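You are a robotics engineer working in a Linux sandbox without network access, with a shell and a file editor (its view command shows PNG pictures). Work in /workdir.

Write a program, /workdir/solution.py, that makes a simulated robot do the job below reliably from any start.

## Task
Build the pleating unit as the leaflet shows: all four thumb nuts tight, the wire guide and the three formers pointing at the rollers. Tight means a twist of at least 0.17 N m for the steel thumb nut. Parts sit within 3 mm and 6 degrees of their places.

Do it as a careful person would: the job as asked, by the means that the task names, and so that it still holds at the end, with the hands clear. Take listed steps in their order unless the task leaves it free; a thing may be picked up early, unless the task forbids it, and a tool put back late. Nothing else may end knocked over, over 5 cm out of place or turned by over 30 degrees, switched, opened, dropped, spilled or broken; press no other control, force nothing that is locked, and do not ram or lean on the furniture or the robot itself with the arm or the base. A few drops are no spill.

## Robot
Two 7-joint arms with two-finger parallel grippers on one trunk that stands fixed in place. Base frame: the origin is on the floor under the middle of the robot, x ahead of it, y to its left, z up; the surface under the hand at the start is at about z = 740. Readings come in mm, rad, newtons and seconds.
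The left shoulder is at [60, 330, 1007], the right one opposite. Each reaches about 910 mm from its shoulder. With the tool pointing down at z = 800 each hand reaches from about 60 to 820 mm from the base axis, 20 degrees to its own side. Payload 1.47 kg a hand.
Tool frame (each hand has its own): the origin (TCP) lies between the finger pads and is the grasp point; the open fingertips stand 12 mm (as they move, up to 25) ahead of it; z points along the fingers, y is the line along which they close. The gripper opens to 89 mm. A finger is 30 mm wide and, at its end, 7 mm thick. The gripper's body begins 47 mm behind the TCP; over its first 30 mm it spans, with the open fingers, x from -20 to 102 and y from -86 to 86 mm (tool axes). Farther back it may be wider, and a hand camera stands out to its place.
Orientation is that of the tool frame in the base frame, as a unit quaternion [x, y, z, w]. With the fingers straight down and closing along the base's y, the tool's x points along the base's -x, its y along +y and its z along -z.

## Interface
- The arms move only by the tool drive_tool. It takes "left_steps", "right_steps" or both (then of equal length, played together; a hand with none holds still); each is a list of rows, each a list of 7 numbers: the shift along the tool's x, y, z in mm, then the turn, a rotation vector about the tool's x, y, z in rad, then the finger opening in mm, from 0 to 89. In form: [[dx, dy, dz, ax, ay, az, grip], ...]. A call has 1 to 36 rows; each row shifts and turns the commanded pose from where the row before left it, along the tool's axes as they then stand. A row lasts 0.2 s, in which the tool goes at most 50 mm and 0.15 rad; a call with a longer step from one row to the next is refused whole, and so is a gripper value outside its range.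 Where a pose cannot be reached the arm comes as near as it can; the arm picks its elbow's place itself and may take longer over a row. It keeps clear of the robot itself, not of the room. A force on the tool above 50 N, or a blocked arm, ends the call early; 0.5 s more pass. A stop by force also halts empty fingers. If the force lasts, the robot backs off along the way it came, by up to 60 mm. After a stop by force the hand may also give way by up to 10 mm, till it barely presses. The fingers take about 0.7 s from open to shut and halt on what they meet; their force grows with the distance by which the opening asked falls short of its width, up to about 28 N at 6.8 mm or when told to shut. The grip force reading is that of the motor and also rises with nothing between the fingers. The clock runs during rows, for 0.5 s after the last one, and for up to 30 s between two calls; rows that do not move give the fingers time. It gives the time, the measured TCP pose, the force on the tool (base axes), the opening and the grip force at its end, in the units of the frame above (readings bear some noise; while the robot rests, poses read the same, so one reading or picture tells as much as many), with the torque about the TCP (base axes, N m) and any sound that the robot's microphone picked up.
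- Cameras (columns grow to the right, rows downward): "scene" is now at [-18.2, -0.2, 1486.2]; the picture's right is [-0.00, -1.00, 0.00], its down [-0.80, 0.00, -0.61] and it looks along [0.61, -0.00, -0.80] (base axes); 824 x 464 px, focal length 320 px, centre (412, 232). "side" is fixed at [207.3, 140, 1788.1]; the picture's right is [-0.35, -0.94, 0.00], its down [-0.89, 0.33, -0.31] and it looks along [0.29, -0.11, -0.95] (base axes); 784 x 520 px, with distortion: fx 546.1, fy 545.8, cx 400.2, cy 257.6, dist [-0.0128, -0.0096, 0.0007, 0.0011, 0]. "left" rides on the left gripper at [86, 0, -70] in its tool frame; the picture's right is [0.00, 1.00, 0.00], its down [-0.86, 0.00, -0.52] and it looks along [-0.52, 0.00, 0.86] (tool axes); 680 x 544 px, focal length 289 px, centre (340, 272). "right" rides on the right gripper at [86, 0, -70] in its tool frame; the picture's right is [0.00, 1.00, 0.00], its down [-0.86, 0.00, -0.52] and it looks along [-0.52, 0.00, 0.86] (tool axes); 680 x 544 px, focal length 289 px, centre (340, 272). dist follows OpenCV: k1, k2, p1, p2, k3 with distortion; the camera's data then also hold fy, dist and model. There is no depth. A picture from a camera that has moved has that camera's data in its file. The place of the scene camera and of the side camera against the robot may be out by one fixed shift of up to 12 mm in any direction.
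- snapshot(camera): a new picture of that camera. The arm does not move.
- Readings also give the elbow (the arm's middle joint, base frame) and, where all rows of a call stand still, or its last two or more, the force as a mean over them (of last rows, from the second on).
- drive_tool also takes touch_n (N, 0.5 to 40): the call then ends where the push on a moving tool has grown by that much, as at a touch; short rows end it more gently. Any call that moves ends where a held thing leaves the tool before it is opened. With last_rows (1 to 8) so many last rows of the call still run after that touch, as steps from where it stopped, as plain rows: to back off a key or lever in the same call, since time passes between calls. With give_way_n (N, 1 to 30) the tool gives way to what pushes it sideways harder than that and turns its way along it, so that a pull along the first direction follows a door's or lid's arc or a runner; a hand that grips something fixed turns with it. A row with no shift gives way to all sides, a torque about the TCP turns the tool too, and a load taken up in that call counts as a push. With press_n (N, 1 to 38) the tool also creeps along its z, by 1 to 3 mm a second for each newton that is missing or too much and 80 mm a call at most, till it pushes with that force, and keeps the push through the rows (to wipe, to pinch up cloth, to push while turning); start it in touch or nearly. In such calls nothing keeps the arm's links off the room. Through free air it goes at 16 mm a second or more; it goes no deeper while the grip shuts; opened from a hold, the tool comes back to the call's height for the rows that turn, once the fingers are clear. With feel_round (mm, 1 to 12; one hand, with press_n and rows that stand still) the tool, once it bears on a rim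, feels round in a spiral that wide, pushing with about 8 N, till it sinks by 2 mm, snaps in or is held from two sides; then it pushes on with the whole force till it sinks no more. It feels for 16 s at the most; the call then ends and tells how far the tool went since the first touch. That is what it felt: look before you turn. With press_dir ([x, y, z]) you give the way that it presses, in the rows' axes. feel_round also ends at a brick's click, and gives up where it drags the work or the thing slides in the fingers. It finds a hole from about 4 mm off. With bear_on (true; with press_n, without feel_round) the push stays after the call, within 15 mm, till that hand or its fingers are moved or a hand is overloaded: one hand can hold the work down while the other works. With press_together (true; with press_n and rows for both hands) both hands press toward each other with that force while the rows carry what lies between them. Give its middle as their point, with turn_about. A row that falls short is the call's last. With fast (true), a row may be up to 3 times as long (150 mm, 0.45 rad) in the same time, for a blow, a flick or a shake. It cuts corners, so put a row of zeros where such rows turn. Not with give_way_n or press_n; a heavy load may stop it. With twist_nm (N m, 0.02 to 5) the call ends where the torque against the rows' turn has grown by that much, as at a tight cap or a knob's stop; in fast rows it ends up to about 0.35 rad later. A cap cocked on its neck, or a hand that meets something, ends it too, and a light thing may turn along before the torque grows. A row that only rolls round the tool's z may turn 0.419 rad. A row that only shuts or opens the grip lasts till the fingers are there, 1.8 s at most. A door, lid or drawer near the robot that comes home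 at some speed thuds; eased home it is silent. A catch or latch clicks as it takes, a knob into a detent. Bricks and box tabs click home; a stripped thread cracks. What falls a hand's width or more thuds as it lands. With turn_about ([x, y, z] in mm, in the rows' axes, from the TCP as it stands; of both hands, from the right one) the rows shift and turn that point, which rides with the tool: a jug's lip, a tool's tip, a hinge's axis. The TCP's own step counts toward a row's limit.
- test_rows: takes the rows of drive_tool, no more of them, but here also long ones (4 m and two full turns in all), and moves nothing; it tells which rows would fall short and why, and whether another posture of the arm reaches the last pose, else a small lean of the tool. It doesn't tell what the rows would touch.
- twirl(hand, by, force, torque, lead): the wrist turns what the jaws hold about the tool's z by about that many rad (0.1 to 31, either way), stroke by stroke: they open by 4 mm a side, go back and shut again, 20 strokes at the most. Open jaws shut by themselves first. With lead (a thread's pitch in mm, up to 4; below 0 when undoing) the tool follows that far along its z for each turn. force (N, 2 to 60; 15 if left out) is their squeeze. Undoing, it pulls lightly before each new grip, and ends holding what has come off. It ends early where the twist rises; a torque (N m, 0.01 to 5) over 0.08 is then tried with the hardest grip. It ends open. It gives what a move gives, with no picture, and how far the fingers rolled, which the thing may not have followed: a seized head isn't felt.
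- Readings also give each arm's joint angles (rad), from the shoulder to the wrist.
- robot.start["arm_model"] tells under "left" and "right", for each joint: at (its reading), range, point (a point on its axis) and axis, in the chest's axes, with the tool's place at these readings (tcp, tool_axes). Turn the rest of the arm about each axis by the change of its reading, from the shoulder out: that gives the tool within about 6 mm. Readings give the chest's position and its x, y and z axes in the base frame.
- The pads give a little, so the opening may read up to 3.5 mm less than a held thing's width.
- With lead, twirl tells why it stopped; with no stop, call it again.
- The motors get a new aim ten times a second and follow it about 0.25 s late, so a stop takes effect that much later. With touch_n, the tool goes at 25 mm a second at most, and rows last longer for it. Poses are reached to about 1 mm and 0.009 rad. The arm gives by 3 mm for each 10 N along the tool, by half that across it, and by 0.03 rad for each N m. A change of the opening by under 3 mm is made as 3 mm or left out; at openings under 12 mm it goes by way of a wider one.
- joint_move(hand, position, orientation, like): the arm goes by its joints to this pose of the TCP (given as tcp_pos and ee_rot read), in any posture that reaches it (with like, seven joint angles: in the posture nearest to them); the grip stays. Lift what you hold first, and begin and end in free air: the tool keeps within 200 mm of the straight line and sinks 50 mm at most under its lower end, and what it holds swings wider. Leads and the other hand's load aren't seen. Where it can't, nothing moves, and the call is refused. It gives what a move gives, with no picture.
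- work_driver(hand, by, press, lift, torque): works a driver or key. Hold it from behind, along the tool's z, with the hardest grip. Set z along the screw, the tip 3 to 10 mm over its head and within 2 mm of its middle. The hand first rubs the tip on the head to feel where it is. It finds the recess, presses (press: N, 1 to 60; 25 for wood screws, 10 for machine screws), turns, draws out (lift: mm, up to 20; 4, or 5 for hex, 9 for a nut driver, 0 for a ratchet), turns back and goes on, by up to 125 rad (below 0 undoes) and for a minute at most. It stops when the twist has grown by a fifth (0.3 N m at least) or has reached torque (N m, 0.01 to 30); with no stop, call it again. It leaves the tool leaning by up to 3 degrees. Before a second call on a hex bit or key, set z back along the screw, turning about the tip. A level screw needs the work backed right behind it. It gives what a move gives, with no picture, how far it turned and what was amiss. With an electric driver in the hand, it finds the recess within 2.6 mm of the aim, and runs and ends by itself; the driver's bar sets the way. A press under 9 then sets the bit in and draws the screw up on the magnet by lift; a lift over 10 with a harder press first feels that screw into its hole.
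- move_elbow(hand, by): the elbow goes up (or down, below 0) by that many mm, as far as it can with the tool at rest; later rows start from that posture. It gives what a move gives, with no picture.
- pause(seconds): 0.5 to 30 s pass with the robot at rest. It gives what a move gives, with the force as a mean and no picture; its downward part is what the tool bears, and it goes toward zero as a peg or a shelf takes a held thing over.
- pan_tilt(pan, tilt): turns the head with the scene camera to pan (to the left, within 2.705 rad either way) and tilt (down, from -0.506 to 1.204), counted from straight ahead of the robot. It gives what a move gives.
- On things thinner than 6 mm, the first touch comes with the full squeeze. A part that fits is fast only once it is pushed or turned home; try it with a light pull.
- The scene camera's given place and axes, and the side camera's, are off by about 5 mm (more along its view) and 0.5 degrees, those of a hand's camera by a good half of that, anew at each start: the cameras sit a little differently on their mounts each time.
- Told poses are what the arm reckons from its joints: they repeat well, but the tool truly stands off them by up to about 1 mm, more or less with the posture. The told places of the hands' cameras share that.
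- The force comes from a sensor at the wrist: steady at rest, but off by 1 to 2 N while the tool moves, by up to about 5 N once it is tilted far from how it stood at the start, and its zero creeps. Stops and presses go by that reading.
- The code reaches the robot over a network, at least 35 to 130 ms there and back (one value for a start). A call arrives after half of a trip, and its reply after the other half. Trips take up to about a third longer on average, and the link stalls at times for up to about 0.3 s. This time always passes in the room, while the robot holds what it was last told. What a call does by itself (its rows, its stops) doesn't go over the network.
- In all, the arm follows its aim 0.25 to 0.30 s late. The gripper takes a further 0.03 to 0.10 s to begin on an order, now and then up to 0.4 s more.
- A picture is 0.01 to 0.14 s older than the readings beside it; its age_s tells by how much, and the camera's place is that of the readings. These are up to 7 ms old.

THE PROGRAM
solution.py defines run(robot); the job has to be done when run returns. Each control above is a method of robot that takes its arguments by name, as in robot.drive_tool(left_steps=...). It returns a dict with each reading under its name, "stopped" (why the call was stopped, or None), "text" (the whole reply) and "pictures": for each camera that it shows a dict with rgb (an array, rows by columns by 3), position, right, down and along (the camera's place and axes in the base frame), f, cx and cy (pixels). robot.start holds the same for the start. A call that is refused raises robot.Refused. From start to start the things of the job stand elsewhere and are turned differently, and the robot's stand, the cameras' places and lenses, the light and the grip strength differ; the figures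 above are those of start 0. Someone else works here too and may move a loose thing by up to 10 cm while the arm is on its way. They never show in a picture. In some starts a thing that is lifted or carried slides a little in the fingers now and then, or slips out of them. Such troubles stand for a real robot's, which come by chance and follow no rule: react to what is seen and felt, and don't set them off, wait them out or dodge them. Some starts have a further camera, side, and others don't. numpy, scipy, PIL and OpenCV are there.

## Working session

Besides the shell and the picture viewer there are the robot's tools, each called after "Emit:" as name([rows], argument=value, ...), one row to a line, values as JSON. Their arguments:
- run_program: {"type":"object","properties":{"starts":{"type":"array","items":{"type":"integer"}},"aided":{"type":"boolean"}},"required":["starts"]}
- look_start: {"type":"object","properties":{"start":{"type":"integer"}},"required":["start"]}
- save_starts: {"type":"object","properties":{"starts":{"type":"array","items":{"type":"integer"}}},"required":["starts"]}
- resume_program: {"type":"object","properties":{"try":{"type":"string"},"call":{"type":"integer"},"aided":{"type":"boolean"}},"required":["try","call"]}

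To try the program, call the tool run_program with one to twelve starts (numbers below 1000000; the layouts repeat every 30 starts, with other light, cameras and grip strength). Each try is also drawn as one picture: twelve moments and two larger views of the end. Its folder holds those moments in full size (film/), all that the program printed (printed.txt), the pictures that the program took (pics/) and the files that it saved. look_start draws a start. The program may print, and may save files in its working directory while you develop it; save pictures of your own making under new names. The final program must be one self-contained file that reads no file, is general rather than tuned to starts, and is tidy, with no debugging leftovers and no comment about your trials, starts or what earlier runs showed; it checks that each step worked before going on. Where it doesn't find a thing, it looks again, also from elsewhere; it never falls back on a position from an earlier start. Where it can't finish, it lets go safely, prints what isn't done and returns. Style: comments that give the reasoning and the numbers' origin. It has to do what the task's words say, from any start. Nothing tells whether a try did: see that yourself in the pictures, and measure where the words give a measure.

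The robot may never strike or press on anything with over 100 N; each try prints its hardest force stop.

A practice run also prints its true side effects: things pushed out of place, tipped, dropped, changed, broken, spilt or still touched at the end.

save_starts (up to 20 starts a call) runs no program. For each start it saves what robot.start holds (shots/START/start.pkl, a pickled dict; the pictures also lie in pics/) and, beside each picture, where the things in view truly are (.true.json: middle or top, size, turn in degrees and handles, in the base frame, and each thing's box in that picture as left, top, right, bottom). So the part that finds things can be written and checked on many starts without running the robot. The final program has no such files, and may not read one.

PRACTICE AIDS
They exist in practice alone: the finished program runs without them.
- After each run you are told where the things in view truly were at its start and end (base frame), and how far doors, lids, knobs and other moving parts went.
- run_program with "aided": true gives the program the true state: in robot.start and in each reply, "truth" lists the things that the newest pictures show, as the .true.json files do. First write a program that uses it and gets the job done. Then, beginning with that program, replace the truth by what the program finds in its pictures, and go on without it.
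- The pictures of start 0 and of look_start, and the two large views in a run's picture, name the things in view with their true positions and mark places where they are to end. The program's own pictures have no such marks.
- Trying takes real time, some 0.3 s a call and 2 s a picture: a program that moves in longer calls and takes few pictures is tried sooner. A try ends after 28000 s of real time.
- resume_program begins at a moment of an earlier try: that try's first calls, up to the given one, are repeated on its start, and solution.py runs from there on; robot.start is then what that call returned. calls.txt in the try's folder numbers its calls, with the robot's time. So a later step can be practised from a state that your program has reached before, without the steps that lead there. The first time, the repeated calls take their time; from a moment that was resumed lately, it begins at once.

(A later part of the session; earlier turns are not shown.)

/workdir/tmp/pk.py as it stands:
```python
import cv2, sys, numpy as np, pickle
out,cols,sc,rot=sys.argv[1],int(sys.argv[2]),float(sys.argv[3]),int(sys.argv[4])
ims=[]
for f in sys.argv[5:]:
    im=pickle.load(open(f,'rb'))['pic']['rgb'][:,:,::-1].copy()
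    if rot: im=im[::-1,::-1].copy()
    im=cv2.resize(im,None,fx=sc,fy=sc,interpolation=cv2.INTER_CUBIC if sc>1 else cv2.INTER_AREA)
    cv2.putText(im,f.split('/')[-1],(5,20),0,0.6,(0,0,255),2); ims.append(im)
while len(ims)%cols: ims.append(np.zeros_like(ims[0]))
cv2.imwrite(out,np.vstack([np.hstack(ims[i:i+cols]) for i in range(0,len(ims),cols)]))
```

```bash
cd /workdir; head -76 runs/006_start21/printed.txt | cut -c1-200; P=runs/006_start21; python3 tmp/pk.py tmp/a.png 1 2 0 $P/sc1.pkl $P/sc2.pkl
```

```text
move right [ 400 -250  900] -> [ 399.6 -250.   899.8] rot err 0.001 None t 2.4 pics []
move right [ 400 -250  900] -> [ 399.7 -250.5  899.4] rot err 0.0038 None t 4.8 pics []
 2 [0 0 0] [0 0 0] moved [ 0.29  0.13 -0.6 ] later [ 0.22  0.06 -0.5 ] base [ 399.9 -250.4  899.9] rot [ 0.   -0.   -2.59]
 2 [0 0 0] [0 0 0] moved [0. 0. 0.] later [-0.07  0.07 -0.  ] base [ 399.9 -250.5  899.9] rot [0. 0. 0.]
a 1 [0.2 0.  0. ] [0. 0. 0.] moved [0. 0. 0.] later [ 0.07 -0.07  0.  ] base [ 399.9 -250.4  899.9] rot [0. 0. 0.]
a 1 [0.2 0.  0. ] [0. 0. 0.] moved [-0.07  0.07 -0.  ] later [-0.07  0.07 -0.  ] base [ 399.9 -250.5  899.9] rot [0. 0. 0.]
a 1 [0.2 0.  0. ] [0. 0. 0.] moved [ 0.73 -1.09  0.  ] later [ 0.74 -0.95  0.  ] base [ 399.8 -249.3  899.9] rot [0. 0. 0.]
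a 1 [0.2 0.  0. ] [0. 0. 0.] moved [0. 0. 0.] later [0. 0. 0.] base [ 399.8 -249.3  899.9] rot [0. 0. 0.]
a 1 [0.2 0.  0. ] [0. 0. 0.] moved [ 0.74  0.82 -0.1 ] later [ 0.67  0.75 -0.1 ] base [ 400.8 -249.4  900. ] rot [0. 0. 0.]
a 1 [0.2 0.  0. ] [0. 0. 0.] moved [0. 0. 0.] later [0. 0. 0.] base [ 400.8 -249.4  900. ] rot [0. 0. 0.]
a 1 [0.2 0.  0. ] [0. 0. 0.] moved [0. 0. 0.] later [0. 0. 0.] base [ 400.8 -249.4  900. ] rot [0. 0. 0.]
a 1 [0.2 0.  0. ] [0. 0. 0.] moved [0. 0. 0.] later [0. 0. 0.] base [ 400.8 -249.4  900. ] rot [0. 0. 0.]
a 1 [0.2 0.  0. ] [0. 0. 0.] moved [0. 0. 0.] later [0. 0. 0.] base [ 400.8 -249.4  900. ] rot [0. 0. 0.]
a 1 [0.2 0.  0. ] [0. 0. 0.] moved [0. 0. 0.] later [0. 0. 0.] base [ 400.8 -249.4  900. ] rot [0. 0. 0.]
b 1 [ 0.  -0.7  0. ] [0. 0. 0.] moved [ 0.95 -0.89  0.  ] later [ 0.88 -0.82  0.  ] base [ 400.9 -248.2  900. ] rot [0. 0. 0.]
b 1 [ 0.  -0.7  0. ] [0. 0. 0.] moved [0. 0. 0.] later [0. 0. 0.] base [ 400.9 -248.2  900. ] rot [0. 0. 0.]
b 1 [ 0.  -0.7  0. ] [0. 0. 0.] moved [-0.41 -1.33  0.2 ] later [-0.41 -1.18  0.2 ] base [ 399.8 -247.6  899.8] rot [0. 0. 0.]
b 1 [ 0.  -0.7  0. ] [0. 0. 0.] moved [0. 0. 0.] later [0. 0. 0.] base [ 399.8 -247.6  899.8] rot [0. 0. 0.]
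b 1 [ 0.  -0.7  0. ] [0. 0. 0.] moved [ 0.27 -1.92 -0.2 ] later [ 0.2  -1.85 -0.2 ] base [ 398.7 -246.1  900. ] rot [0. 0. 0.]
b 1 [ 0.  -0.7  0. ] [0. 0. 0.] moved [0. 0. 0.] later [0. 0. 0.] base [ 398.7 -246.1  900. ] rot [0. 0. 0.]
c 1 [1.3 0.  0. ] [0. 0. 0.] moved [ 1.63 -0.    0.1 ] later [ 1.63 -0.    0.1 ] base [ 399.9 -245.   899.9] rot [0. 0. 0.]
c 1 [-1.3  0.   0. ] [0. 0. 0.] moved [-0.95 -0.74 -0.1 ] later [-0.88 -0.67 -0.1 ] base [ 398.8 -245.1  900. ] rot [0. 0. 0.]
c 1 [1.7 0.  0. ] [0. 0. 0.] moved [0.88 0.67 0.1 ] later [0.87 0.53 0.1 ] base [ 399.8 -244.9  899.9] rot [0. 0. 0.]
c 1 [-1.7  0.   0. ] [0. 0. 0.] moved [-1.01 -0.52  0.1 ] later [-0.87 -0.53  0.1 ] base [ 398.8 -245.1  899.8] rot [0. 0. 0.]
c 1 [2.4 0.  0. ] [0. 0. 0.] moved [ 1.55 -0.07 -0.1 ] later [ 1.55 -0.07 -0.2 ] base [ 399.9 -244.   900. ] rot [0. 0. 0.]
c 1 [-2.4  0.   0. ] [0. 0. 0.] moved [-1.91  0.01  0.1 ] later [-1.91  0.01  0.1 ] base [ 398.5 -245.3  899.9] rot [0. 0. 0.]
c 1 [3.3 0.  0. ] [0. 0. 0.] moved [3.62 0.19 0.1 ] later [3.54 0.13 0.2 ] base [ 401.2 -243.   899.7] rot [0. 0. 0.]
c 1 [-3.3  0.   0. ] [0. 0. 0.] moved [-3.54 -0.13 -0.2 ] later [-3.47 -0.06 -0.1 ] base [ 398.6 -245.3  899.8] rot [0. 0. 0.]
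c 1 [1.3 0.  0. ] [0. 0. 0.] moved [ 0.95  0.74 -0.  ] later [ 0.95  0.74 -0.  ] base [ 399.8 -245.2  899.8] rot [0. 0. 0.]
c 1 [1.3 0.  0. ] [0. 0. 0.] moved [ 1.62 -0.28 -0.1 ] later [ 1.47 -0.28  0.  ] base [ 400.7 -244.   899.8] rot [0. 0. 0.]
c 1 [1.3 0.  0. ] [0. 0. 0.] moved [ 1.55 -0.21  0.  ] later [ 1.33 -0.27  0.1 ] base [ 401.5 -242.9  899.7] rot [0. 0. 0.]
d 1 [0.25 0.   5.  ] [0. 0. 0.] moved [-0.24 -0.48  5.  ] later [-0.09 -0.34  4.8 ] base [ 401.2 -242.7  894.9] rot [0. 0. 0.]
d 1 [ 0.25  0.   -5.  ] [0. 0. 0.] moved [ 0.62  1.1  -5.3 ] later [ 0.26  0.9  -5.  ] base [ 402.  -243.2  899.9] rot [0. 0. 0.]
d 1 [0.25 0.   5.  ] [0. 0. 0.] moved [-0.16 -0.41  5.2 ] later [-0.02 -0.27  5.  ] base [ 401.8 -243.   894.9] rot [0. 0. 0.]
d 1 [ 0.25  0.   -5.  ] [0. 0. 0.] moved [-0.15 -0.29 -4.9 ] later [-0.15 -0.29 -4.8 ] base [ 401.5 -242.9  899.7] rot [0. 0. 0.]
d 1 [0.25 0.   5.  ] [0. 0. 0.] moved [ 0.28 -0.    5.  ] later [ 0.28 -0.    4.8 ] base [ 401.7 -242.7  894.9] rot [0. 0. 0.]
d 1 [ 0.25  0.   -5.  ] [0. 0. 0.] moved [ 1.34 -0.14 -5.3 ] later [ 1.05 -0.27 -4.9 ] base [ 402.3 -241.8  899.8] rot [0. 0. 0.]
e 2 [ 0.3 -0.2  0. ] [0. 0. 0.] moved [-0.22 -0.2  -0.1 ] later [-0.08 -0.21 -0.3 ] base [ 402.1 -241.7  900.1] rot [0. 0. 0.]
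e 2 [ 0.3 -0.2  0. ] [0. 0. 0.] moved [ 0.14 -0.01  0.2 ] later [0.22 0.06 0.  ] base [ 402.3 -241.6  900.1] rot [0. 0. 0.]
e 2 [ 0.3 -0.2  0. ] [0. 0. 0.] moved [0.36 0.06 0.2 ] later [0.36 0.06 0.2 ] base [ 402.6 -241.4  899.9] rot [0. 0. 0.]
e 2 [ 0.3 -0.2  0. ] [0. 0. 0.] moved [0.22 0.06 0.  ] later [ 0.22  0.06 -0.1 ] base [ 402.8 -241.3  900. ] rot [0. 0. 0.]
e 2 [ 0.3 -0.2  0. ] [0. 0. 0.] moved [ 0.97 -0.47  0.  ] later [ 0.83 -0.46  0.  ] base [ 403.1 -240.4  900. ] rot [0. 0. 0.]
f 1 [0. 0. 0.] [0. 0. 3.] moved [0. 0. 0.] later [0. 0. 0.] base [ 403.1 -240.4  900. ] rot [0. 0. 0.]
f 1 [0. 0. 0.] [0. 0. 3.] moved [ 0.  -0.  -0.1] later [0. 0. 0.] base [ 403.1 -240.4  900. ] rot [-0.    0.01  8.9 ]
f 1 [0. 0. 0.] [0. 0. 3.] moved [ 0.07 -0.07  0.  ] later [0. 0. 0.] base [ 403.1 -240.4  900. ] rot [0. 0. 0.]
f 1 [0. 0. 0.] [0. 0. 3.] moved [0. 0. 0.] later [0. 0. 0.] base [ 403.1 -240.4  900. ] rot [0. 0. 0.]
f 1 [0. 0. 0.] [0. 0. 3.] moved [ 0.  -0.  -0.1] later [0. 0. 0.] base [ 403.1 -240.4  900. ] rot [-0.    0.01  8.19]
f 1 [0. 0. 0.] [0. 0. 3.] moved [ 0.07 -0.07  0.  ] later [0. 0. 0.] base [ 403.1 -240.4  900. ] rot [0. 0. 0.]
g 2 [0. 0. 0.] [3. 0. 3.] moved [-0.44 -0.26 -0.2 ] later [-0.3  -0.27 -0.1 ] base [ 402.7 -240.4  900.1] rot [ 3.29 -3.03  1.88]
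g 2 [0. 0. 0.] [3. 0. 3.] moved [ 0.22  0.06 -0.1 ] later [ 0.07 -0.08  0.  ] base [ 402.7 -240.3  900.1] rot [ 2.57 -1.16  0.71]
g 2 [0. 0. 0.] [3. 0. 3.] moved [ 0.08  0.21 -0.  ] later [-0.  -0.  -0.1] base [ 402.7 -240.3  900.2] rot [6.8  4.72 8.16]
g 2 [0. 0. 0.] [3. 0. 3.] moved [ 0.14 -0.01  0.  ] later [ 0.07 -0.08  0.  ] base [ 402.7 -240.2  900.2] rot [-0.7   1.87 -0.01]
h 4 [41.2 20.8  0. ] [0. 0. 0.] moved [40.99 20.79  0.54] later [40.78 20.73  0.54] base [ 447.1 -229.2  899.5] rot [0. 0. 0.]
h 4 [-41.2 -20.8   0. ] [0. 0. 0.] moved [-40.42 -20.69  -0.34] later [-40.27 -20.55  -0.24] base [ 403.2 -240.   899.9] rot [0. 0. 0.]
h 4 [41.2 20.8  0. ] [0. 0. 0.] moved [40.44 20.97  0.43] later [40.36 20.91  0.53] base [ 447.4 -229.4  899.2] rot [ 0.7  -1.87  0.01]
h 4 [-41.2 -20.8   0. ] [0. 0. 0.] moved [-41.28 -20.77  -0.25] later [-40.98 -20.65  -0.25] base [ 402.9 -240.6  899.7] rot [-0.7   1.87 -0.01]
move right [ 380 -250  775] -> [ 379.3 -250.1  775.5] rot err 0.0031 None t 108.4 pics []
89 [379.5, -250.4, 752.3] [0.1, -0.1, 0.0] stopped in row 24 (right hand): the force on the tool changed by as much as was asked; the commanded pose now lies on the row's line, as far along as the too
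89 [379.5, -250.5, 752.3] [0.0, -0.1, -0.3]
move right [ 380 -250  775] -> [ 380.4 -250.   774.8] rot err 0.0023 None t 117.8 pics []
72 [380.3, -250.2, 758.0] [0.2, -0.2, 0.6] stopped in row 19 (right hand): the force on the tool changed by as much as was asked; the commanded pose now lies on the row's line, as far along as the too
72 [380.3, -250.2, 758.0] [0.2, -0.1, 0.3]
move right [ 380 -250  775] -> [ 380.1 -249.7  775.5] rot err 0.0055 None t 125.5 pics []
50 [379.8, -249.9, 762.8] [0.2, -0.6, 0.0] stopped in row 14 (right hand): the force on the tool changed by as much as was asked; the commanded pose now lies on the row's line, as far along as the too
50 [379.9, -249.9, 762.9] [0.1, -0.6, 0.0]
move right [ 380 -250  775] -> [ 379.8 -249.7  774.8] rot err 0.0048 None t 132.3 pics []
32 [380.2, -249.9, 764.7] [0.0, -0.3, 0.8] stopped in row 12 (right hand): the force on the tool changed by as much as was asked; the commanded pose now lies on the row's line, as far along as the too
32 [380.2, -249.9, 764.7] [0.1, -0.2, 0.4]
move right [ 380 -250  775] -> [ 380.  -249.9  774.5] rot err 0.0032 None t 139.2 pics []
24 [379.9, -250.0, 765.1] [0.3, -0.2, 0.1] stopped in row 12 (right hand): the force on the tool changed by as much as was asked; the commanded pose now lies on the row's line, as far along as the too
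24 [379.9, -250.0, 765.1] [0.2, -0.2, 0.0]
move right [ 380 -250  775] -> [ 380.2 -249.7  775.1] rot err 0.0032 None t 146.1 pics []
16 [379.9, -249.7, 765.1] [0.1, -0.4, -0.3] stopped in row 12 (right hand): the force on the tool changed by as much as was asked; the commanded pose now lies on the row's line, as far along as the to
16 [380.0, -249.8, 765.2] [0.1, -0.3, -0.3]
move right [ 380 -250  775] -> [ 380.  -249.7  775. ] rot err 0.0057 None t 152.9 pics []
0 [380.0, -249.7, 764.3] [-0.1, 0.1, 0.5] stopped in row 13 (right hand): the force on the tool changed by as much as was asked; the commanded pose now lies on the row's line, as far along as the tool
```

View /workdir/tmp/a.png

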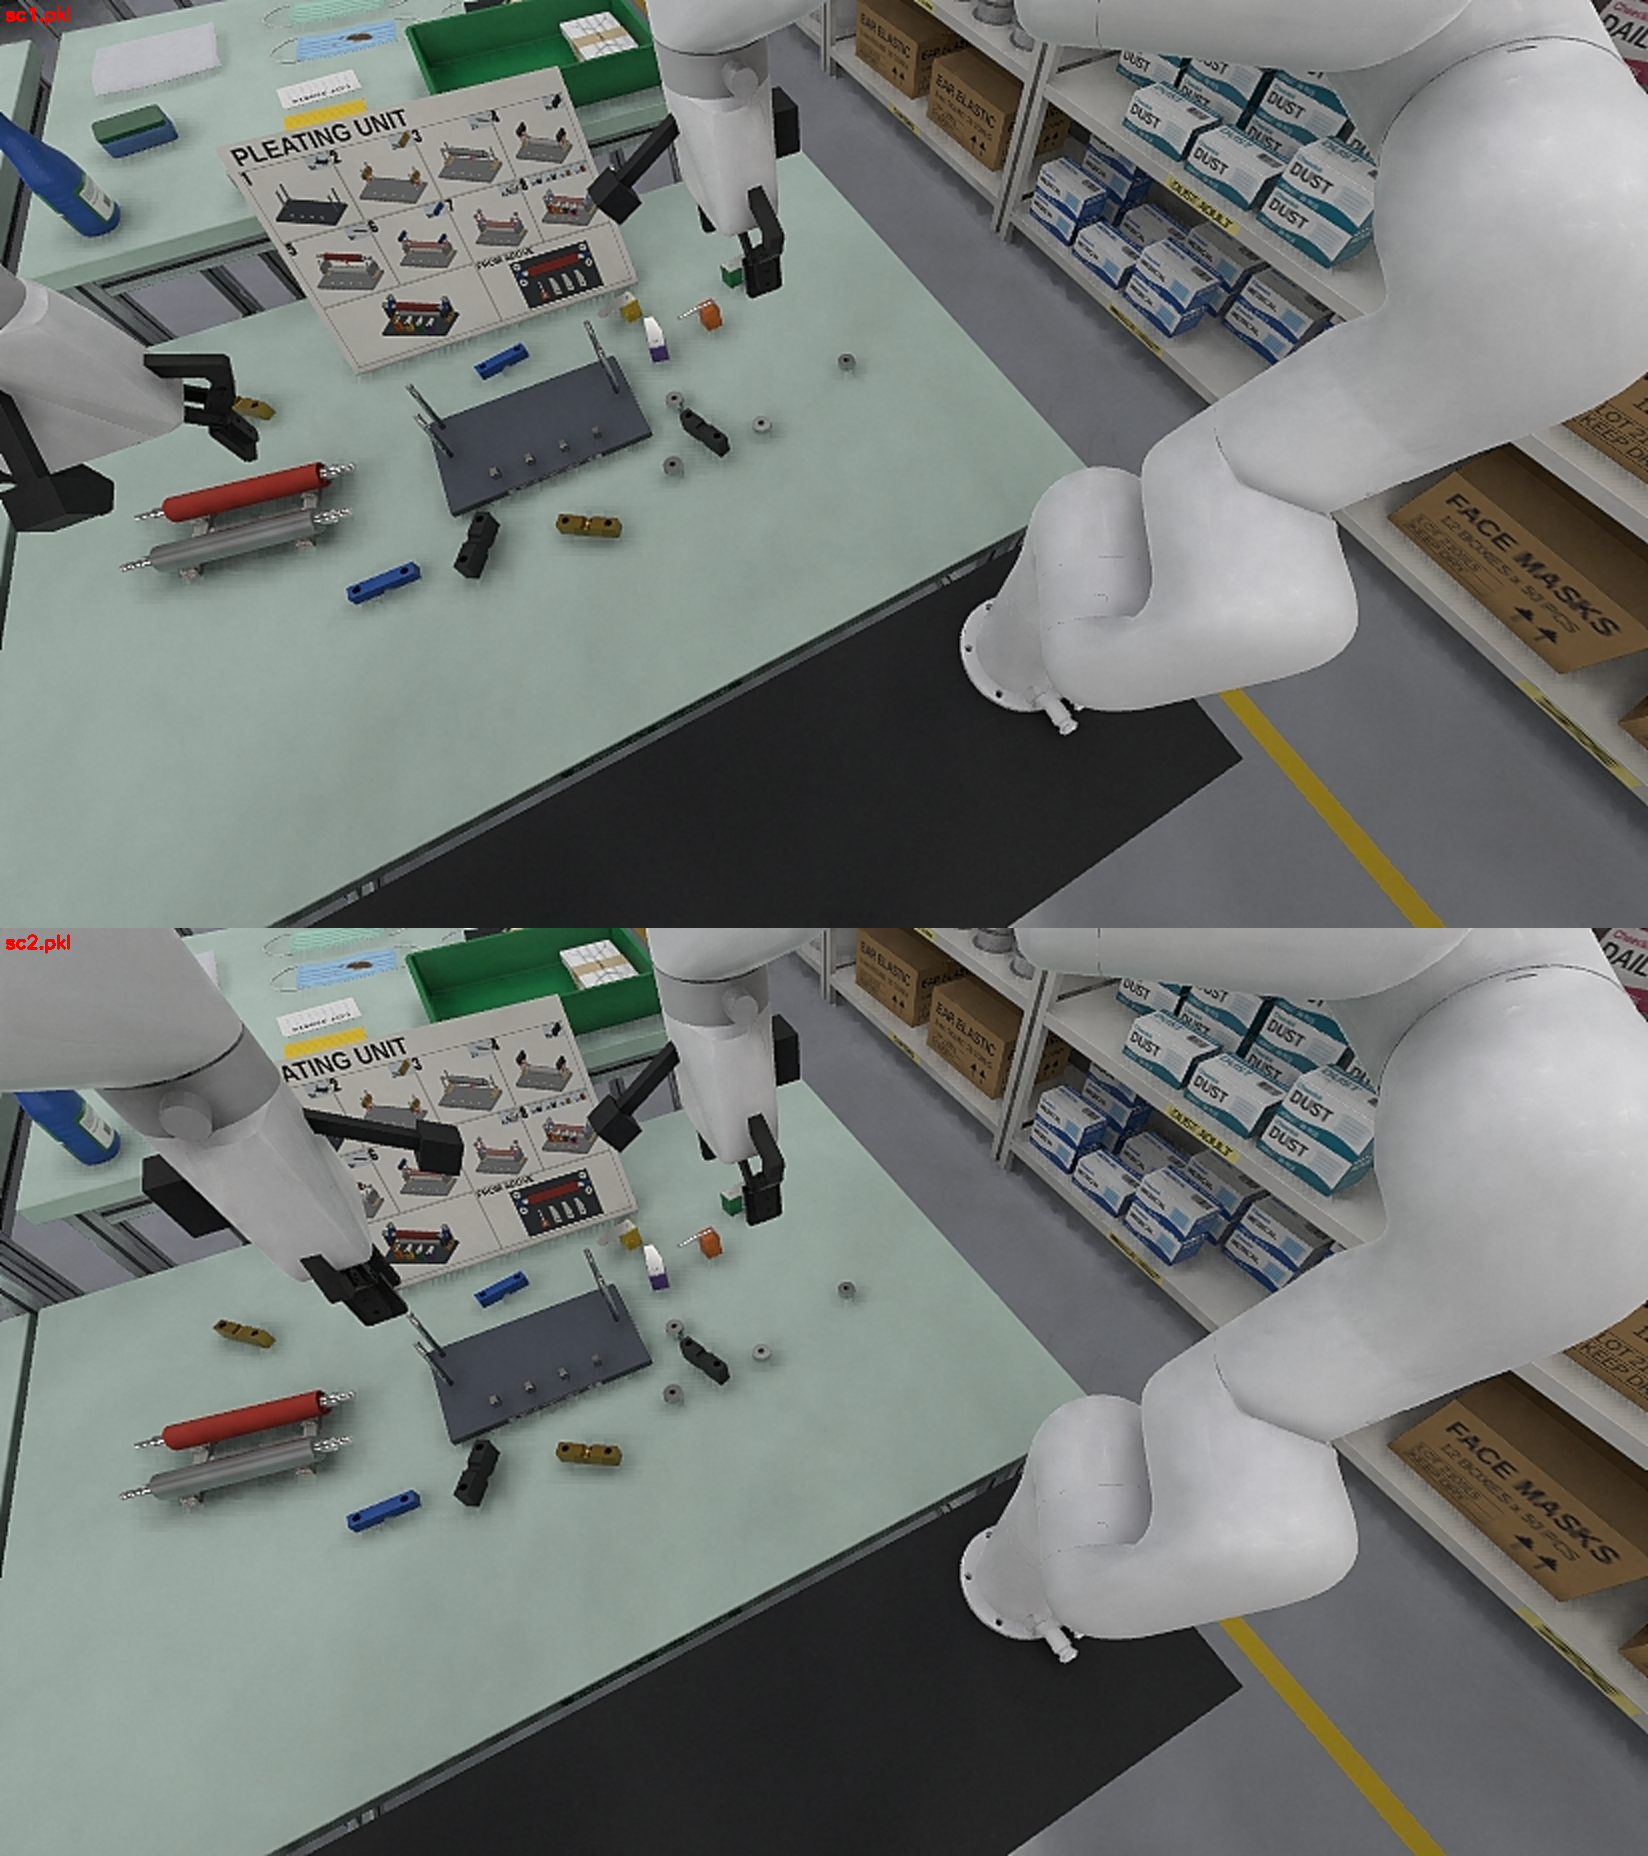

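```bash
cd /workdir; ls; ls dev tmp runs; cat dev/base.py; cat dev/meas.py
```

```text
dev
pics
runs
shots
solution.py
start0
tmp
dev:
base.py
meas.py

runs:
003_start21
004_start21
005_start21
006_start21

tmp:
a.png
b.png
c.png
c2.png
cal21.pkl
crop.py
fit2.py
fitg.py
leaf.py
m0.png
m10.png
m20.png
mo.py
mont.py
pk.py
plate.py
summ.py
summ2.py
x.pkl
z.py
import numpy as np, cv2, pickle
from scipy.spatial.transform import Rotation as Rot
def down(yaw=0., pitch=0.):
    """fingers down; yaw about base z; pitch>0 tips the fingers forward (+x)"""
    R0=np.diag([-1.,1.,-1.])
    return Rot.from_euler('z',yaw).as_matrix()@Rot.from_euler('y',-pitch).as_matrix()@R0
class Bot:
    def __init__(s,robot):
        s.r=robot; s.last=robot.start; s.n=0
        s.grip={h:robot.start[h+'_opening'] for h in('left','right')}
    def pose(s,h):
        return np.array(s.last[h+'_tcp_pos'],float),Rot.from_quat(s.last[h+'_ee_rot']).as_matrix()
    def rows(s,h,p1,R1,grip=None,v=45,w=0.14):
        p,R=s.pose(h)
        if grip is not None: s.grip[h]=grip
        rv=Rot.from_matrix(R.T@R1).as_rotvec()
        n=max(1,int(np.ceil(max(np.linalg.norm(p1-p)/v,np.linalg.norm(rv)/w))))
        out=[]
        for i in range(n):
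            Ri=R@Rot.from_rotvec(rv*i/n).as_matrix()
            out.append([*map(float,Ri.T@(p1-p)/n),*map(float,rv/n),float(min(89,s.grip[h]))])
        return out
    def move(s,h,p1,R1=None,grip=None,v=45,w=.14,**k):
        if R1 is None: R1=s.pose(h)[1]
        rows=s.rows(h,np.array(p1,float),R1,grip,v,w)
        for i in range(0,len(rows),36):
            s.last=s.r.drive_tool(**{h+'_steps':rows[i:i+36]},**k)
        p,R=s.pose(h)
        print('move',h,np.round(p1,1),'->',p,'rot err',round(np.linalg.norm(Rot.from_matrix(R.T@R1).as_rotvec()),4),s.last['stopped'],'t',s.last['time'],'pics',list(s.last.get('pictures',{})))
        return s.last
    def snap(s,c,name=None):
        r=s.r.snapshot(camera=c)
        pic=r['pictures'][c]
        if name: pickle.dump(dict(pic=pic,cam=c,truth=r.get('truth'),state={k:v for k,v in s.last.items() if k not in('pictures','truth')}),open(name+'.pkl','wb'))
        return pic
import numpy as np, cv2, pickle, glob
from scipy.spatial.transform import Rotation as Rot
from scipy.optimize import least_squares
np.set_printoptions(suppress=True,precision=3,linewidth=200)
def load(f):
    d=pickle.load(open(f,'rb')); p=d['pic']
    R=np.array([p['right'],p['down'],p['along']]).T
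    u,s,vt=np.linalg.svd(R); R=u@vt
    img=p['rgb'].astype(np.float32)
    return dict(R=R,t=np.array(p['position'],float),f=p['f'],c=np.array([p['cx']-.5,p['cy']-.5]),img=img,cam=d['cam'],state=d['state'],name=f,truth=d.get('truth'))
def cam(v,m=np.zeros(6),dv=np.zeros(6)):
    return Rot.from_rotvec(dv[3:]).as_matrix()@v['R']@Rot.from_rotvec(m[3:]).as_matrix(), v['t']+v['R']@m[:3]+dv[:3]
def proj(v,C,P):
    q=(P-C[1])@C[0]
    return q[...,:2]/q[...,2:]*v['f']+v['c']
def ray(v,C,uv):
    uv=np.asarray(uv,float); d=np.concatenate([(uv-v['c'])/v['f'],np.ones(uv.shape[:-1]+(1,))],-1)@C[0].T
    return d
def plane(v,C,uv,z):
    d=ray(v,C,uv); return C[1]+d*((z-C[1][2])/d[...,2:])
def search(img,uv,n,K,sig=None):
    s=np.arange(-K-1,K+1.01,.5); t=np.stack([-n[:,1],n[:,0]],1)
    acc=0
    for o in(-1,0,1):
        q=(uv+o*t)[:,None]+s[None,:,None]*n[:,None]
        acc=acc+cv2.remap(img,q[...,0].astype(np.float32),q[...,1].astype(np.float32),cv2.INTER_LINEAR,borderMode=cv2.BORDER_REPLICATE)
    acc=acc.reshape(len(uv),len(s),-1)/3
    g=np.linalg.norm(acc[:,2:]-acc[:,:-2],axis=2); s=s[1:-1]
    w=g*np.exp(-.5*(s/(sig or K))**2)
    i=np.clip(w.argmax(1),2,len(s)-3); r=np.arange(len(uv))
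    a,b,c=g[r,i-2],g[r,i],g[r,i+2]
    off=s[i]+np.clip(.5*(a-c)/np.minimum(a-2*b+c,-1e-6),-.6,.6)
    return off,b
def fingermask(v):
    m=(v['img'].max(2)<0).astype(np.uint8)
    for sgn in(-1,1):
        pts=np.array([[-122,312],[-148,312],[-185,385],[-340,480],[-340,544],[0,544],[0,475],[-135,475],[-92,380]],float)
        pts[:,0]=340+sgn*pts[:,0]; cv2.fillPoly(m,[pts.astype(np.int32)],1)
    return m
def Rz(a): return Rot.from_euler('z',a).as_matrix()
```

```bash
cd /workdir; cat tmp/plate.py; cat tmp/fitg.py; cat solution.py; cat tmp/mo.py tmp/pk.py tmp/crop.py
```

```text
import sys; sys.path.insert(0,'dev')
from meas import *
V=[load(f) for f in sorted(glob.glob('runs/005_start21/r?.pkl'))+sorted(glob.glob('runs/005_start21/l[0-8].pkl'))]
v=V[1];print(plane(v,cam(v),np.array([[420,118],[437,418]])/1.4,752))
v=V[2];print(plane(v,cam(v),np.array([[1117-952,322],[1768-952,323]])/1.4,752))
def sil(g,C,N=24):
    x,y,a,W,L,H=g
    R=Rz(a); c=np.array([x,y,740.]); cl=R.T@(C[1]-c)
    P=[];T=[]
    s=np.linspace(-.47,.47,N)
    for ax,sg in((0,1),(0,-1),(1,1),(1,-1)):
        half=(W,L)[ax]/2; z=0 if cl[ax]*sg>half else H
        p=np.zeros((N,3)); p[:,ax]=sg*half; p[:,1-ax]=s*(W,L)[1-ax]; p[:,2]=z
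        t=np.zeros((N,3)); t[:,1-ax]=1
        P.append(p);T.append(t)
    return np.vstack(P)@R.T+c,np.vstack(T)@R.T
def unpack(x): return x[:6],{'right':x[6:12],'left':x[12:18]},x[18:].reshape(-1,6)
x=np.r_[602.5,49.5,0.0,152,255,12,np.zeros(12),np.zeros(6*len(V))]
for K in(14,10,6,3,2,2):
    g,m,dv=unpack(x); obs=[]
    for v,d in zip(V,dv):
        C=cam(v,m[v['cam']],d); P,T=sil(g,C); uv=proj(v,C,P); t=proj(v,C,P+T*.1)-uv; t/=np.linalg.norm(t,axis=1)[:,None]; n=np.stack([t[:,1],-t[:,0]],1)
        off,st=search(v['img'],uv,n,K)
        ok=(uv[:,0]>5)&(uv[:,0]<675)&(uv[:,1]>5)&(uv[:,1]<539)&(st>12)
        ui=np.clip(uv,0,[679,543]).astype(int); ok&=fingermask(v)[ui[:,1],ui[:,0]]==0
        obs.append((uv+off[:,None]*n,n,ok,C))
    def res(x,sp=False):
        g,m,dv=unpack(x); r=[]
        for v,d,(q,n,ok,C0) in zip(V,dv,obs):
            C=cam(v,m[v['cam']],d); P,T=sil(g,C0); r.append((((proj(v,C,P)-q)*n).sum(1))[ok])
        if sp: return r
        r=np.concatenate(r); sc=max(.3,K/6); r=np.sign(r)*sc*np.sqrt(np.log1p((r/sc)**2))
        return np.concatenate([r,np.concatenate(list(m.values()))/np.tile([4,4,4,.008,.008,.008],2)*.3]+[(dv/[.4,.4,.4,.001,.001,.001]).ravel()*.3])
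    x=least_squares(res,x,max_nfev=12,x_scale='jac').x
    g,m,dv=unpack(x); print(K,g,m,np.median(np.abs(np.concatenate(res(x,True)))))
print(dv*[1,1,1,1e3,1e3,1e3])
pickle.dump((g,m,{v['name']:d for v,d in zip(V,dv)}),open('tmp/cal21.pkl','wb'))
import sys; sys.path.insert(0,'dev'); sys.path.insert(0,'tmp')
from z import *
ALL=[get(n) for n in [f'r{i}' for i in range(10)]+[f'l{i}' for i in range(15)]]
def fit(model,x,views=ALL,Ks=(4,3,2,1.5,1.5),thr=5,show=None,maxd=400):
    x=np.array(x,float)
    for K in Ks:
        obs=[]; x0=x.copy()
        for v,C in views:
            P,T=model(x,C,x0)
            if len(P)==0 or np.linalg.norm(P.mean(0)-C[1])>maxd or (((P-C[1])@C[0])[:,2]<20).any(): continue
            uv=proj(v,C,P); t=proj(v,C,P+T*.1)-uv; t/=np.linalg.norm(t,axis=1)[:,None]+1e-9; n=np.stack([t[:,1],-t[:,0]],1)
            off,st=search(v['img'],uv,n,K)
            ok=(uv[:,0]>5)&(uv[:,0]<675)&(uv[:,1]>5)&(uv[:,1]<539)&(st>thr)
            ui=np.clip(uv,0,[679,543]).astype(int); ok&=fingermask(v)[ui[:,1],ui[:,0]]==0
            if ok.sum()>3: obs.append((v,C,uv+off[:,None]*n,n,ok))
        if not obs: return x
        def res(x):
            r=np.concatenate([(((proj(v,C,model(x,C,x0)[0])-q)*n).sum(1))[ok] for v,C,q,n,ok in obs])
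            sc=max(.3,K/5); return np.r_[np.sign(r)*sc*np.sqrt(np.log1p((r/sc)**2)),(x-x0)*.02]
        x=least_squares(res,x,x_scale='jac',max_nfev=10).x
    print(x,len(obs),'med',np.median(np.abs(res(x))).round(3))
    if show:
        ims=[]
        obs.sort(key=lambda o:np.linalg.norm(model(x,o[1],x)[0].mean(0)-o[1][1])/ (o[4].mean()+.01))
        for v,C,q,n,ok in obs[:show[1]]:
            uv=proj(v,C,model(x,C,x)[0]); u=(uv.max(0)+uv.min(0))/2; w=int(np.ptp(uv,axis=0).max()*1.3+8); s=400/w
            im=cv2.resize(cv2.getRectSubPix(v['img'],(w,w),tuple(map(float,u))),(400,400),interpolation=cv2.INTER_CUBIC)[:,:,::-1]*1.4
            im=np.clip(im,0,255).astype(np.uint8)
            for p in (uv-u)*s+199.5: cv2.circle(im,tuple(map(int,np.round(p))),1,(0,0,255),-1)
            ims.append(im)
        while len(ims)<show[1]: ims.append(np.zeros((400,400,3),np.uint8))
        show[0].append(np.hstack(ims))
    return x
def circ(c,r,N=24,e1=np.array([1.,0,0]),e2=np.array([0,1.,0])):
    a=np.arange(N)[:,None]*2*np.pi/N
    return c+r*(np.cos(a)*e1+np.sin(a)*e2),-np.sin(a)*e1+np.cos(a)*e2
def seg(a,b,N=6):
    a=np.array(a,float);b=np.array(b,float); s=(np.arange(N)[:,None]+1)/(N+1)
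    return a+s*(b-a),np.tile((b-a)/np.linalg.norm(b-a),(N,1))
def poly(pts,N=6): return cat([seg(pts[i],pts[(i+1)%len(pts)],N) for i in range(len(pts))])
def cat(L): return np.vstack([l[0] for l in L]),np.vstack([l[1] for l in L])
def cyl(a,b,r,eye,N=8):
    a=np.array(a,float);b=np.array(b,float); u=(b-a)/np.linalg.norm(b-a); e=eye-a; e=e-u*(e@u); d=np.linalg.norm(e); e/=d; w=np.cross(u,e)
    k=r/d
    return cat([seg(a+o,b+o,N) for o in (r*(k*e+s*np.sqrt(1-k*k)*w) for s in(1,-1))])
def box(lo,hi,eye,N=5,top=True):
    L=[]
    for ax in range(3):
        i,j=(ax+1)%3,(ax+2)%3
        for si in(0,1):
            for sj in(0,1):
                a=np.array(lo,float);b=a.copy();b[ax]=hi[ax]
                a[i]=b[i]=(lo,hi)[si][i];a[j]=b[j]=(lo,hi)[sj][j]
                vi=(eye[i]-a[i])*(2*si-1)>0; vj=(eye[j]-a[j])*(2*sj-1)>0
                L.append((seg(a,b,N),vi or vj))
    return L
def W(PT,R,c): return PT[0]@R.T+c,PT[1]@R.T
if __name__=='__main__':
    out=[]
    for sx,sy in((9.5,-112),(61.5,-112),(9.5,112),(61.5,112)):
        def stud(x,C,x0):
            e=R.T@(C[1]-c)
            return W(cat([circ(np.array([x[0],x[1],x[2]]),x[3]),cyl([x[0],x[1],25],[x[0],x[1],80],x[4],e,12),cyl([x[0],x[1],86],[x[0],x[1],98],x[5],e,6)]),R,c)
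        fit(stud,[sx,sy,100,3,4,4],show=(out,4) if sy<0 and sx<20 else None,maxd=260)
    for y in(-66,-22,22,66):
        def peg(x,C,x0):
            return W(poly([[x[0]+a*x[3],x[1]+b*x[3],x[2]] for a,b in((1,1),(1,-1),(-1,-1),(-1,1))]),R,c)
        fit(peg,[-50.4,y,28,3.5],Ks=(2,1.5,1.5,1),show=(out,4) if y==-66 else None,maxd=260)
    def pl(x,C,x0):
        e=R.T@(C[1]-c)
        b0=box([x0[0],x0[2],x0[4]],[x0[1],x0[3],x0[5]],e,14); b=box([x[0],x[2],x[4]],[x[1],x[3],x[5]],e,14)
        return W(cat([s for (s,_),(_,v) in zip(b,b0) if v]),R,c)
    fit(pl,[-77.5,77.5,-130,130,2,13],Ks=(2,1.5,1.5),show=(out,4))
    T=get('r1')[0]['truth']
    T=eval(open('runs/004_start21/printed.txt').readline())
    for t in T:
        print(t['name'],t['centre'],np.radians(t['yaw']).round(3))
        if 'saddle' in t['name']:
            def sad(x,C,x0):
                Rr=Rz(x[2]);cc=np.array([x[0],x[1],740]); e=Rz(x0[2]).T@(C[1]-[x0[0],x0[1],740])
                b0=box([-x0[3]/2,-x0[4]/2,0],[x0[3]/2,x0[4]/2,x0[5]],e); b=box([-x[3]/2,-x[4]/2,0],[x[3]/2,x[4]/2,x[5]],e)
                return W(cat([s for (s,_),(_,v) in zip(b,b0) if v]+[circ(np.array([0,s*x[6],x[5]]),x[7],16) for s in(1,-1)]),Rr,cc)
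            fit(sad,[*t['centre'][:2],np.radians(t['yaw']),16,72,t['size'][2],26,4.5],show=(out,4) if t['centre'][0] in(429,488) else None,maxd=330)
        if 'nut' in t['name']:
            def nut(x,C,x0):
                return cat([circ(np.array([x[0],x[1],740+x[2]]),x[3]),circ(np.array([x[0],x[1],740+x[2]]),x[4],12)])
            fit(nut,[*t['centre'][:2],14,12,4],Ks=(3,2,1.5,1.5),show=(out,4) if t['centre'][0]==564 else None,maxd=300)
    cv2.imwrite('tmp/a.png',np.vstack(out))
import numpy as np, cv2, pickle
from scipy.spatial.transform import Rotation as Rot
def down(yaw=0., pitch=0.):
    """fingers down; yaw about base z; pitch>0 tips the fingers forward (+x)"""
    R0=np.diag([-1.,1.,-1.])
    return Rot.from_euler('z',yaw).as_matrix()@Rot.from_euler('y',-pitch).as_matrix()@R0
class Bot:
    def __init__(s,robot):
        s.r=robot; s.last=robot.start; s.n=0
        s.grip={h:robot.start[h+'_opening'] for h in('left','right')}
    def pose(s,h):
        return np.array(s.last[h+'_tcp_pos'],float),Rot.from_quat(s.last[h+'_ee_rot']).as_matrix()
    def rows(s,h,p1,R1,grip=None,v=45,w=0.14):
        p,R=s.pose(h)
        if grip is not None: s.grip[h]=grip
        rv=Rot.from_matrix(R.T@R1).as_rotvec()
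        n=max(1,int(np.ceil(max(np.linalg.norm(p1-p)/v,np.linalg.norm(rv)/w))))
        out=[]
        for i in range(n):
            Ri=R@Rot.from_rotvec(rv*i/n).as_matrix()
            out.append([*map(float,Ri.T@(p1-p)/n),*map(float,rv/n),float(min(89,s.grip[h]))])
        return out
    def move(s,h,p1,R1=None,grip=None,v=45,w=.14,**k):
        if R1 is None: R1=s.pose(h)[1]
        rows=s.rows(h,np.array(p1,float),R1,grip,v,w)
        for i in range(0,len(rows),36):
            s.last=s.r.drive_tool(**{h+'_steps':rows[i:i+36]},**k)
        p,R=s.pose(h)
        print('move',h,np.round(p1,1),'->',p,'rot err',round(np.linalg.norm(Rot.from_matrix(R.T@R1).as_rotvec()),4),s.last['stopped'],'t',s.last['time'],'pics',list(s.last.get('pictures',{})))
        return s.last
    def snap(s,c,name=None):
        r=s.r.snapshot(camera=c)
        pic=r['pictures'][c]
        if name: pickle.dump(dict(pic=pic,cam=c,truth=r.get('truth'),state={k:v for k,v in s.last.items() if k not in('pictures','truth')}),open(name+'.pkl','wb'))
        return pic
def run(robot):
    b=Bot(robot)
    np.set_printoptions(suppress=True,precision=2,linewidth=200)
    h='right'
    b.move(h,[400,-250,900],down(-1.2))
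    b.move(h,[400,-250,900],down(-2.4))
    def go(rows,tag=''):
        global cmd,cR
        p0,R0=b.pose(h)
        b.last=robot.drive_tool(right_steps=[list(map(float,r))+[89] for r in rows])
        p,R=b.pose(h)
        b.last=robot.pause(seconds=0.5)
        p2,R2=b.pose(h)
        s=np.sum(rows,0)
        print(tag,len(rows),s[:3],s[3:]*1000,'moved',R0.T@(p-p0),'later',R0.T@(p2-p0),'base',p2,'rot',Rot.from_matrix(R0.T@R2).as_rotvec()*1000)
    z=[0]*6
    go([z,z]);go([z,z])
    for i in range(10): go([[.2,0,0,0,0,0]],'a')
    for i in range(6): go([[0,-.7,0,0,0,0]],'b')
    for d in(1.3,-1.3,1.7,-1.7,2.4,-2.4,3.3,-3.3,1.3,1.3,1.3): go([[d,0,0,0,0,0]],'c')
    for i in range(6): go([[.25,0,5*(-1)**i,0,0,0]],'d')
    for i in range(5): go([[3,3,0,0,0,0],[-2.7,-3.2,0,0,0,0]],'e')
    for i in range(6): go([[0,0,0,0,0,.003]],'f')
    for i in range(4): go([[0,0,0,.03,0,.03],[0,0,0,-.027,0,-.027]],'g')
    for i in range(4): go([[10.3*(-1)**i,5.2*(-1)**i,0,0,0,0]]*4,'h')
    for g in (89,72,50,32,24,16,0):
        b.move(h,[380,-250,775],down(-2.4),grip=g)
        b.last=robot.drive_tool(right_steps=[[0,0,0,0,0,0,g]]*5)
        b.last=robot.drive_tool(right_steps=[[0,0,1,0,0,0,g]]*30,touch_n=3)
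        print(g,b.last['right_tcp_pos'],b.last['right_wrist_force'],b.last['stopped'],b.last['right_opening'],b.last['time'])
        b.last=robot.pause(seconds=0.5)
        print(g,b.last['right_tcp_pos'],b.last['right_wrist_force'])
    print(b.last['text'])
    b.move(h,[380,-250,875],down(-2.4))
    b.last=robot.pan_tilt(pan=-0.5,tilt=1.0)
    b.move(h,[420,-200,1080],down(-1.57,0),grip=89)
    b.snap('scene','sc1');b.snap('side','sd1')
    b.move('left',[420,60,1000],down(-0.0,0),grip=24)
    b.move(h,[420,-230,1060],Rot.from_euler('x',1.2).as_matrix()@down(1.57-6.283/1),grip=89) if 0 else None
    b.move('left',[420,100,1100],down(1.57,0),grip=24)
    b.snap('scene','sc2')
import cv2, sys, numpy as np
# usage: mo.py out cols scale rot files...
out,cols,sc,rot=sys.argv[1],int(sys.argv[2]),float(sys.argv[3]),int(sys.argv[4])
ims=[]
for f in sys.argv[5:]:
    im=cv2.imread(f)
    if rot: im=im[::-1,::-1].copy()
    im=cv2.resize(im,None,fx=sc,fy=sc,interpolation=cv2.INTER_CUBIC if sc>1 else cv2.INTER_AREA)
    cv2.putText(im,f.split('/')[-1],(5,20),0,0.6,(0,0,255),2); ims.append(im)
H=max(i.shape[0] for i in ims);W=max(i.shape[1] for i in ims)
ims=[cv2.copyMakeBorder(i,0,H-i.shape[0],0,W-i.shape[1],cv2.BORDER_CONSTANT) for i in ims]
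while len(ims)%cols: ims.append(np.zeros_like(ims[0]))
cv2.imwrite(out,np.vstack([np.hstack(ims[i:i+cols]) for i in range(0,len(ims),cols)]))
import cv2, sys, numpy as np, pickle
out,cols,sc,rot=sys.argv[1],int(sys.argv[2]),float(sys.argv[3]),int(sys.argv[4])
ims=[]
for f in sys.argv[5:]:
    im=pickle.load(open(f,'rb'))['pic']['rgb'][:,:,::-1].copy()
    if rot: im=im[::-1,::-1].copy()
    im=cv2.resize(im,None,fx=sc,fy=sc,interpolation=cv2.INTER_CUBIC if sc>1 else cv2.INTER_AREA)
    cv2.putText(im,f.split('/')[-1],(5,20),0,0.6,(0,0,255),2); ims.append(im)
while len(ims)%cols: ims.append(np.zeros_like(ims[0]))
cv2.imwrite(out,np.vstack([np.hstack(ims[i:i+cols]) for i in range(0,len(ims),cols)]))
import cv2, sys
f,x0,y0,x1,y1,s=sys.argv[1],*map(int,sys.argv[2:7])
im=cv2.imread(f)[y0:y1,x0:x1]
cv2.imwrite(sys.argv[7] if len(sys.argv)>7 else 'tmp/c.png',cv2.resize(im,None,fx=s,fy=s,interpolation=cv2.INTER_CUBIC))
```

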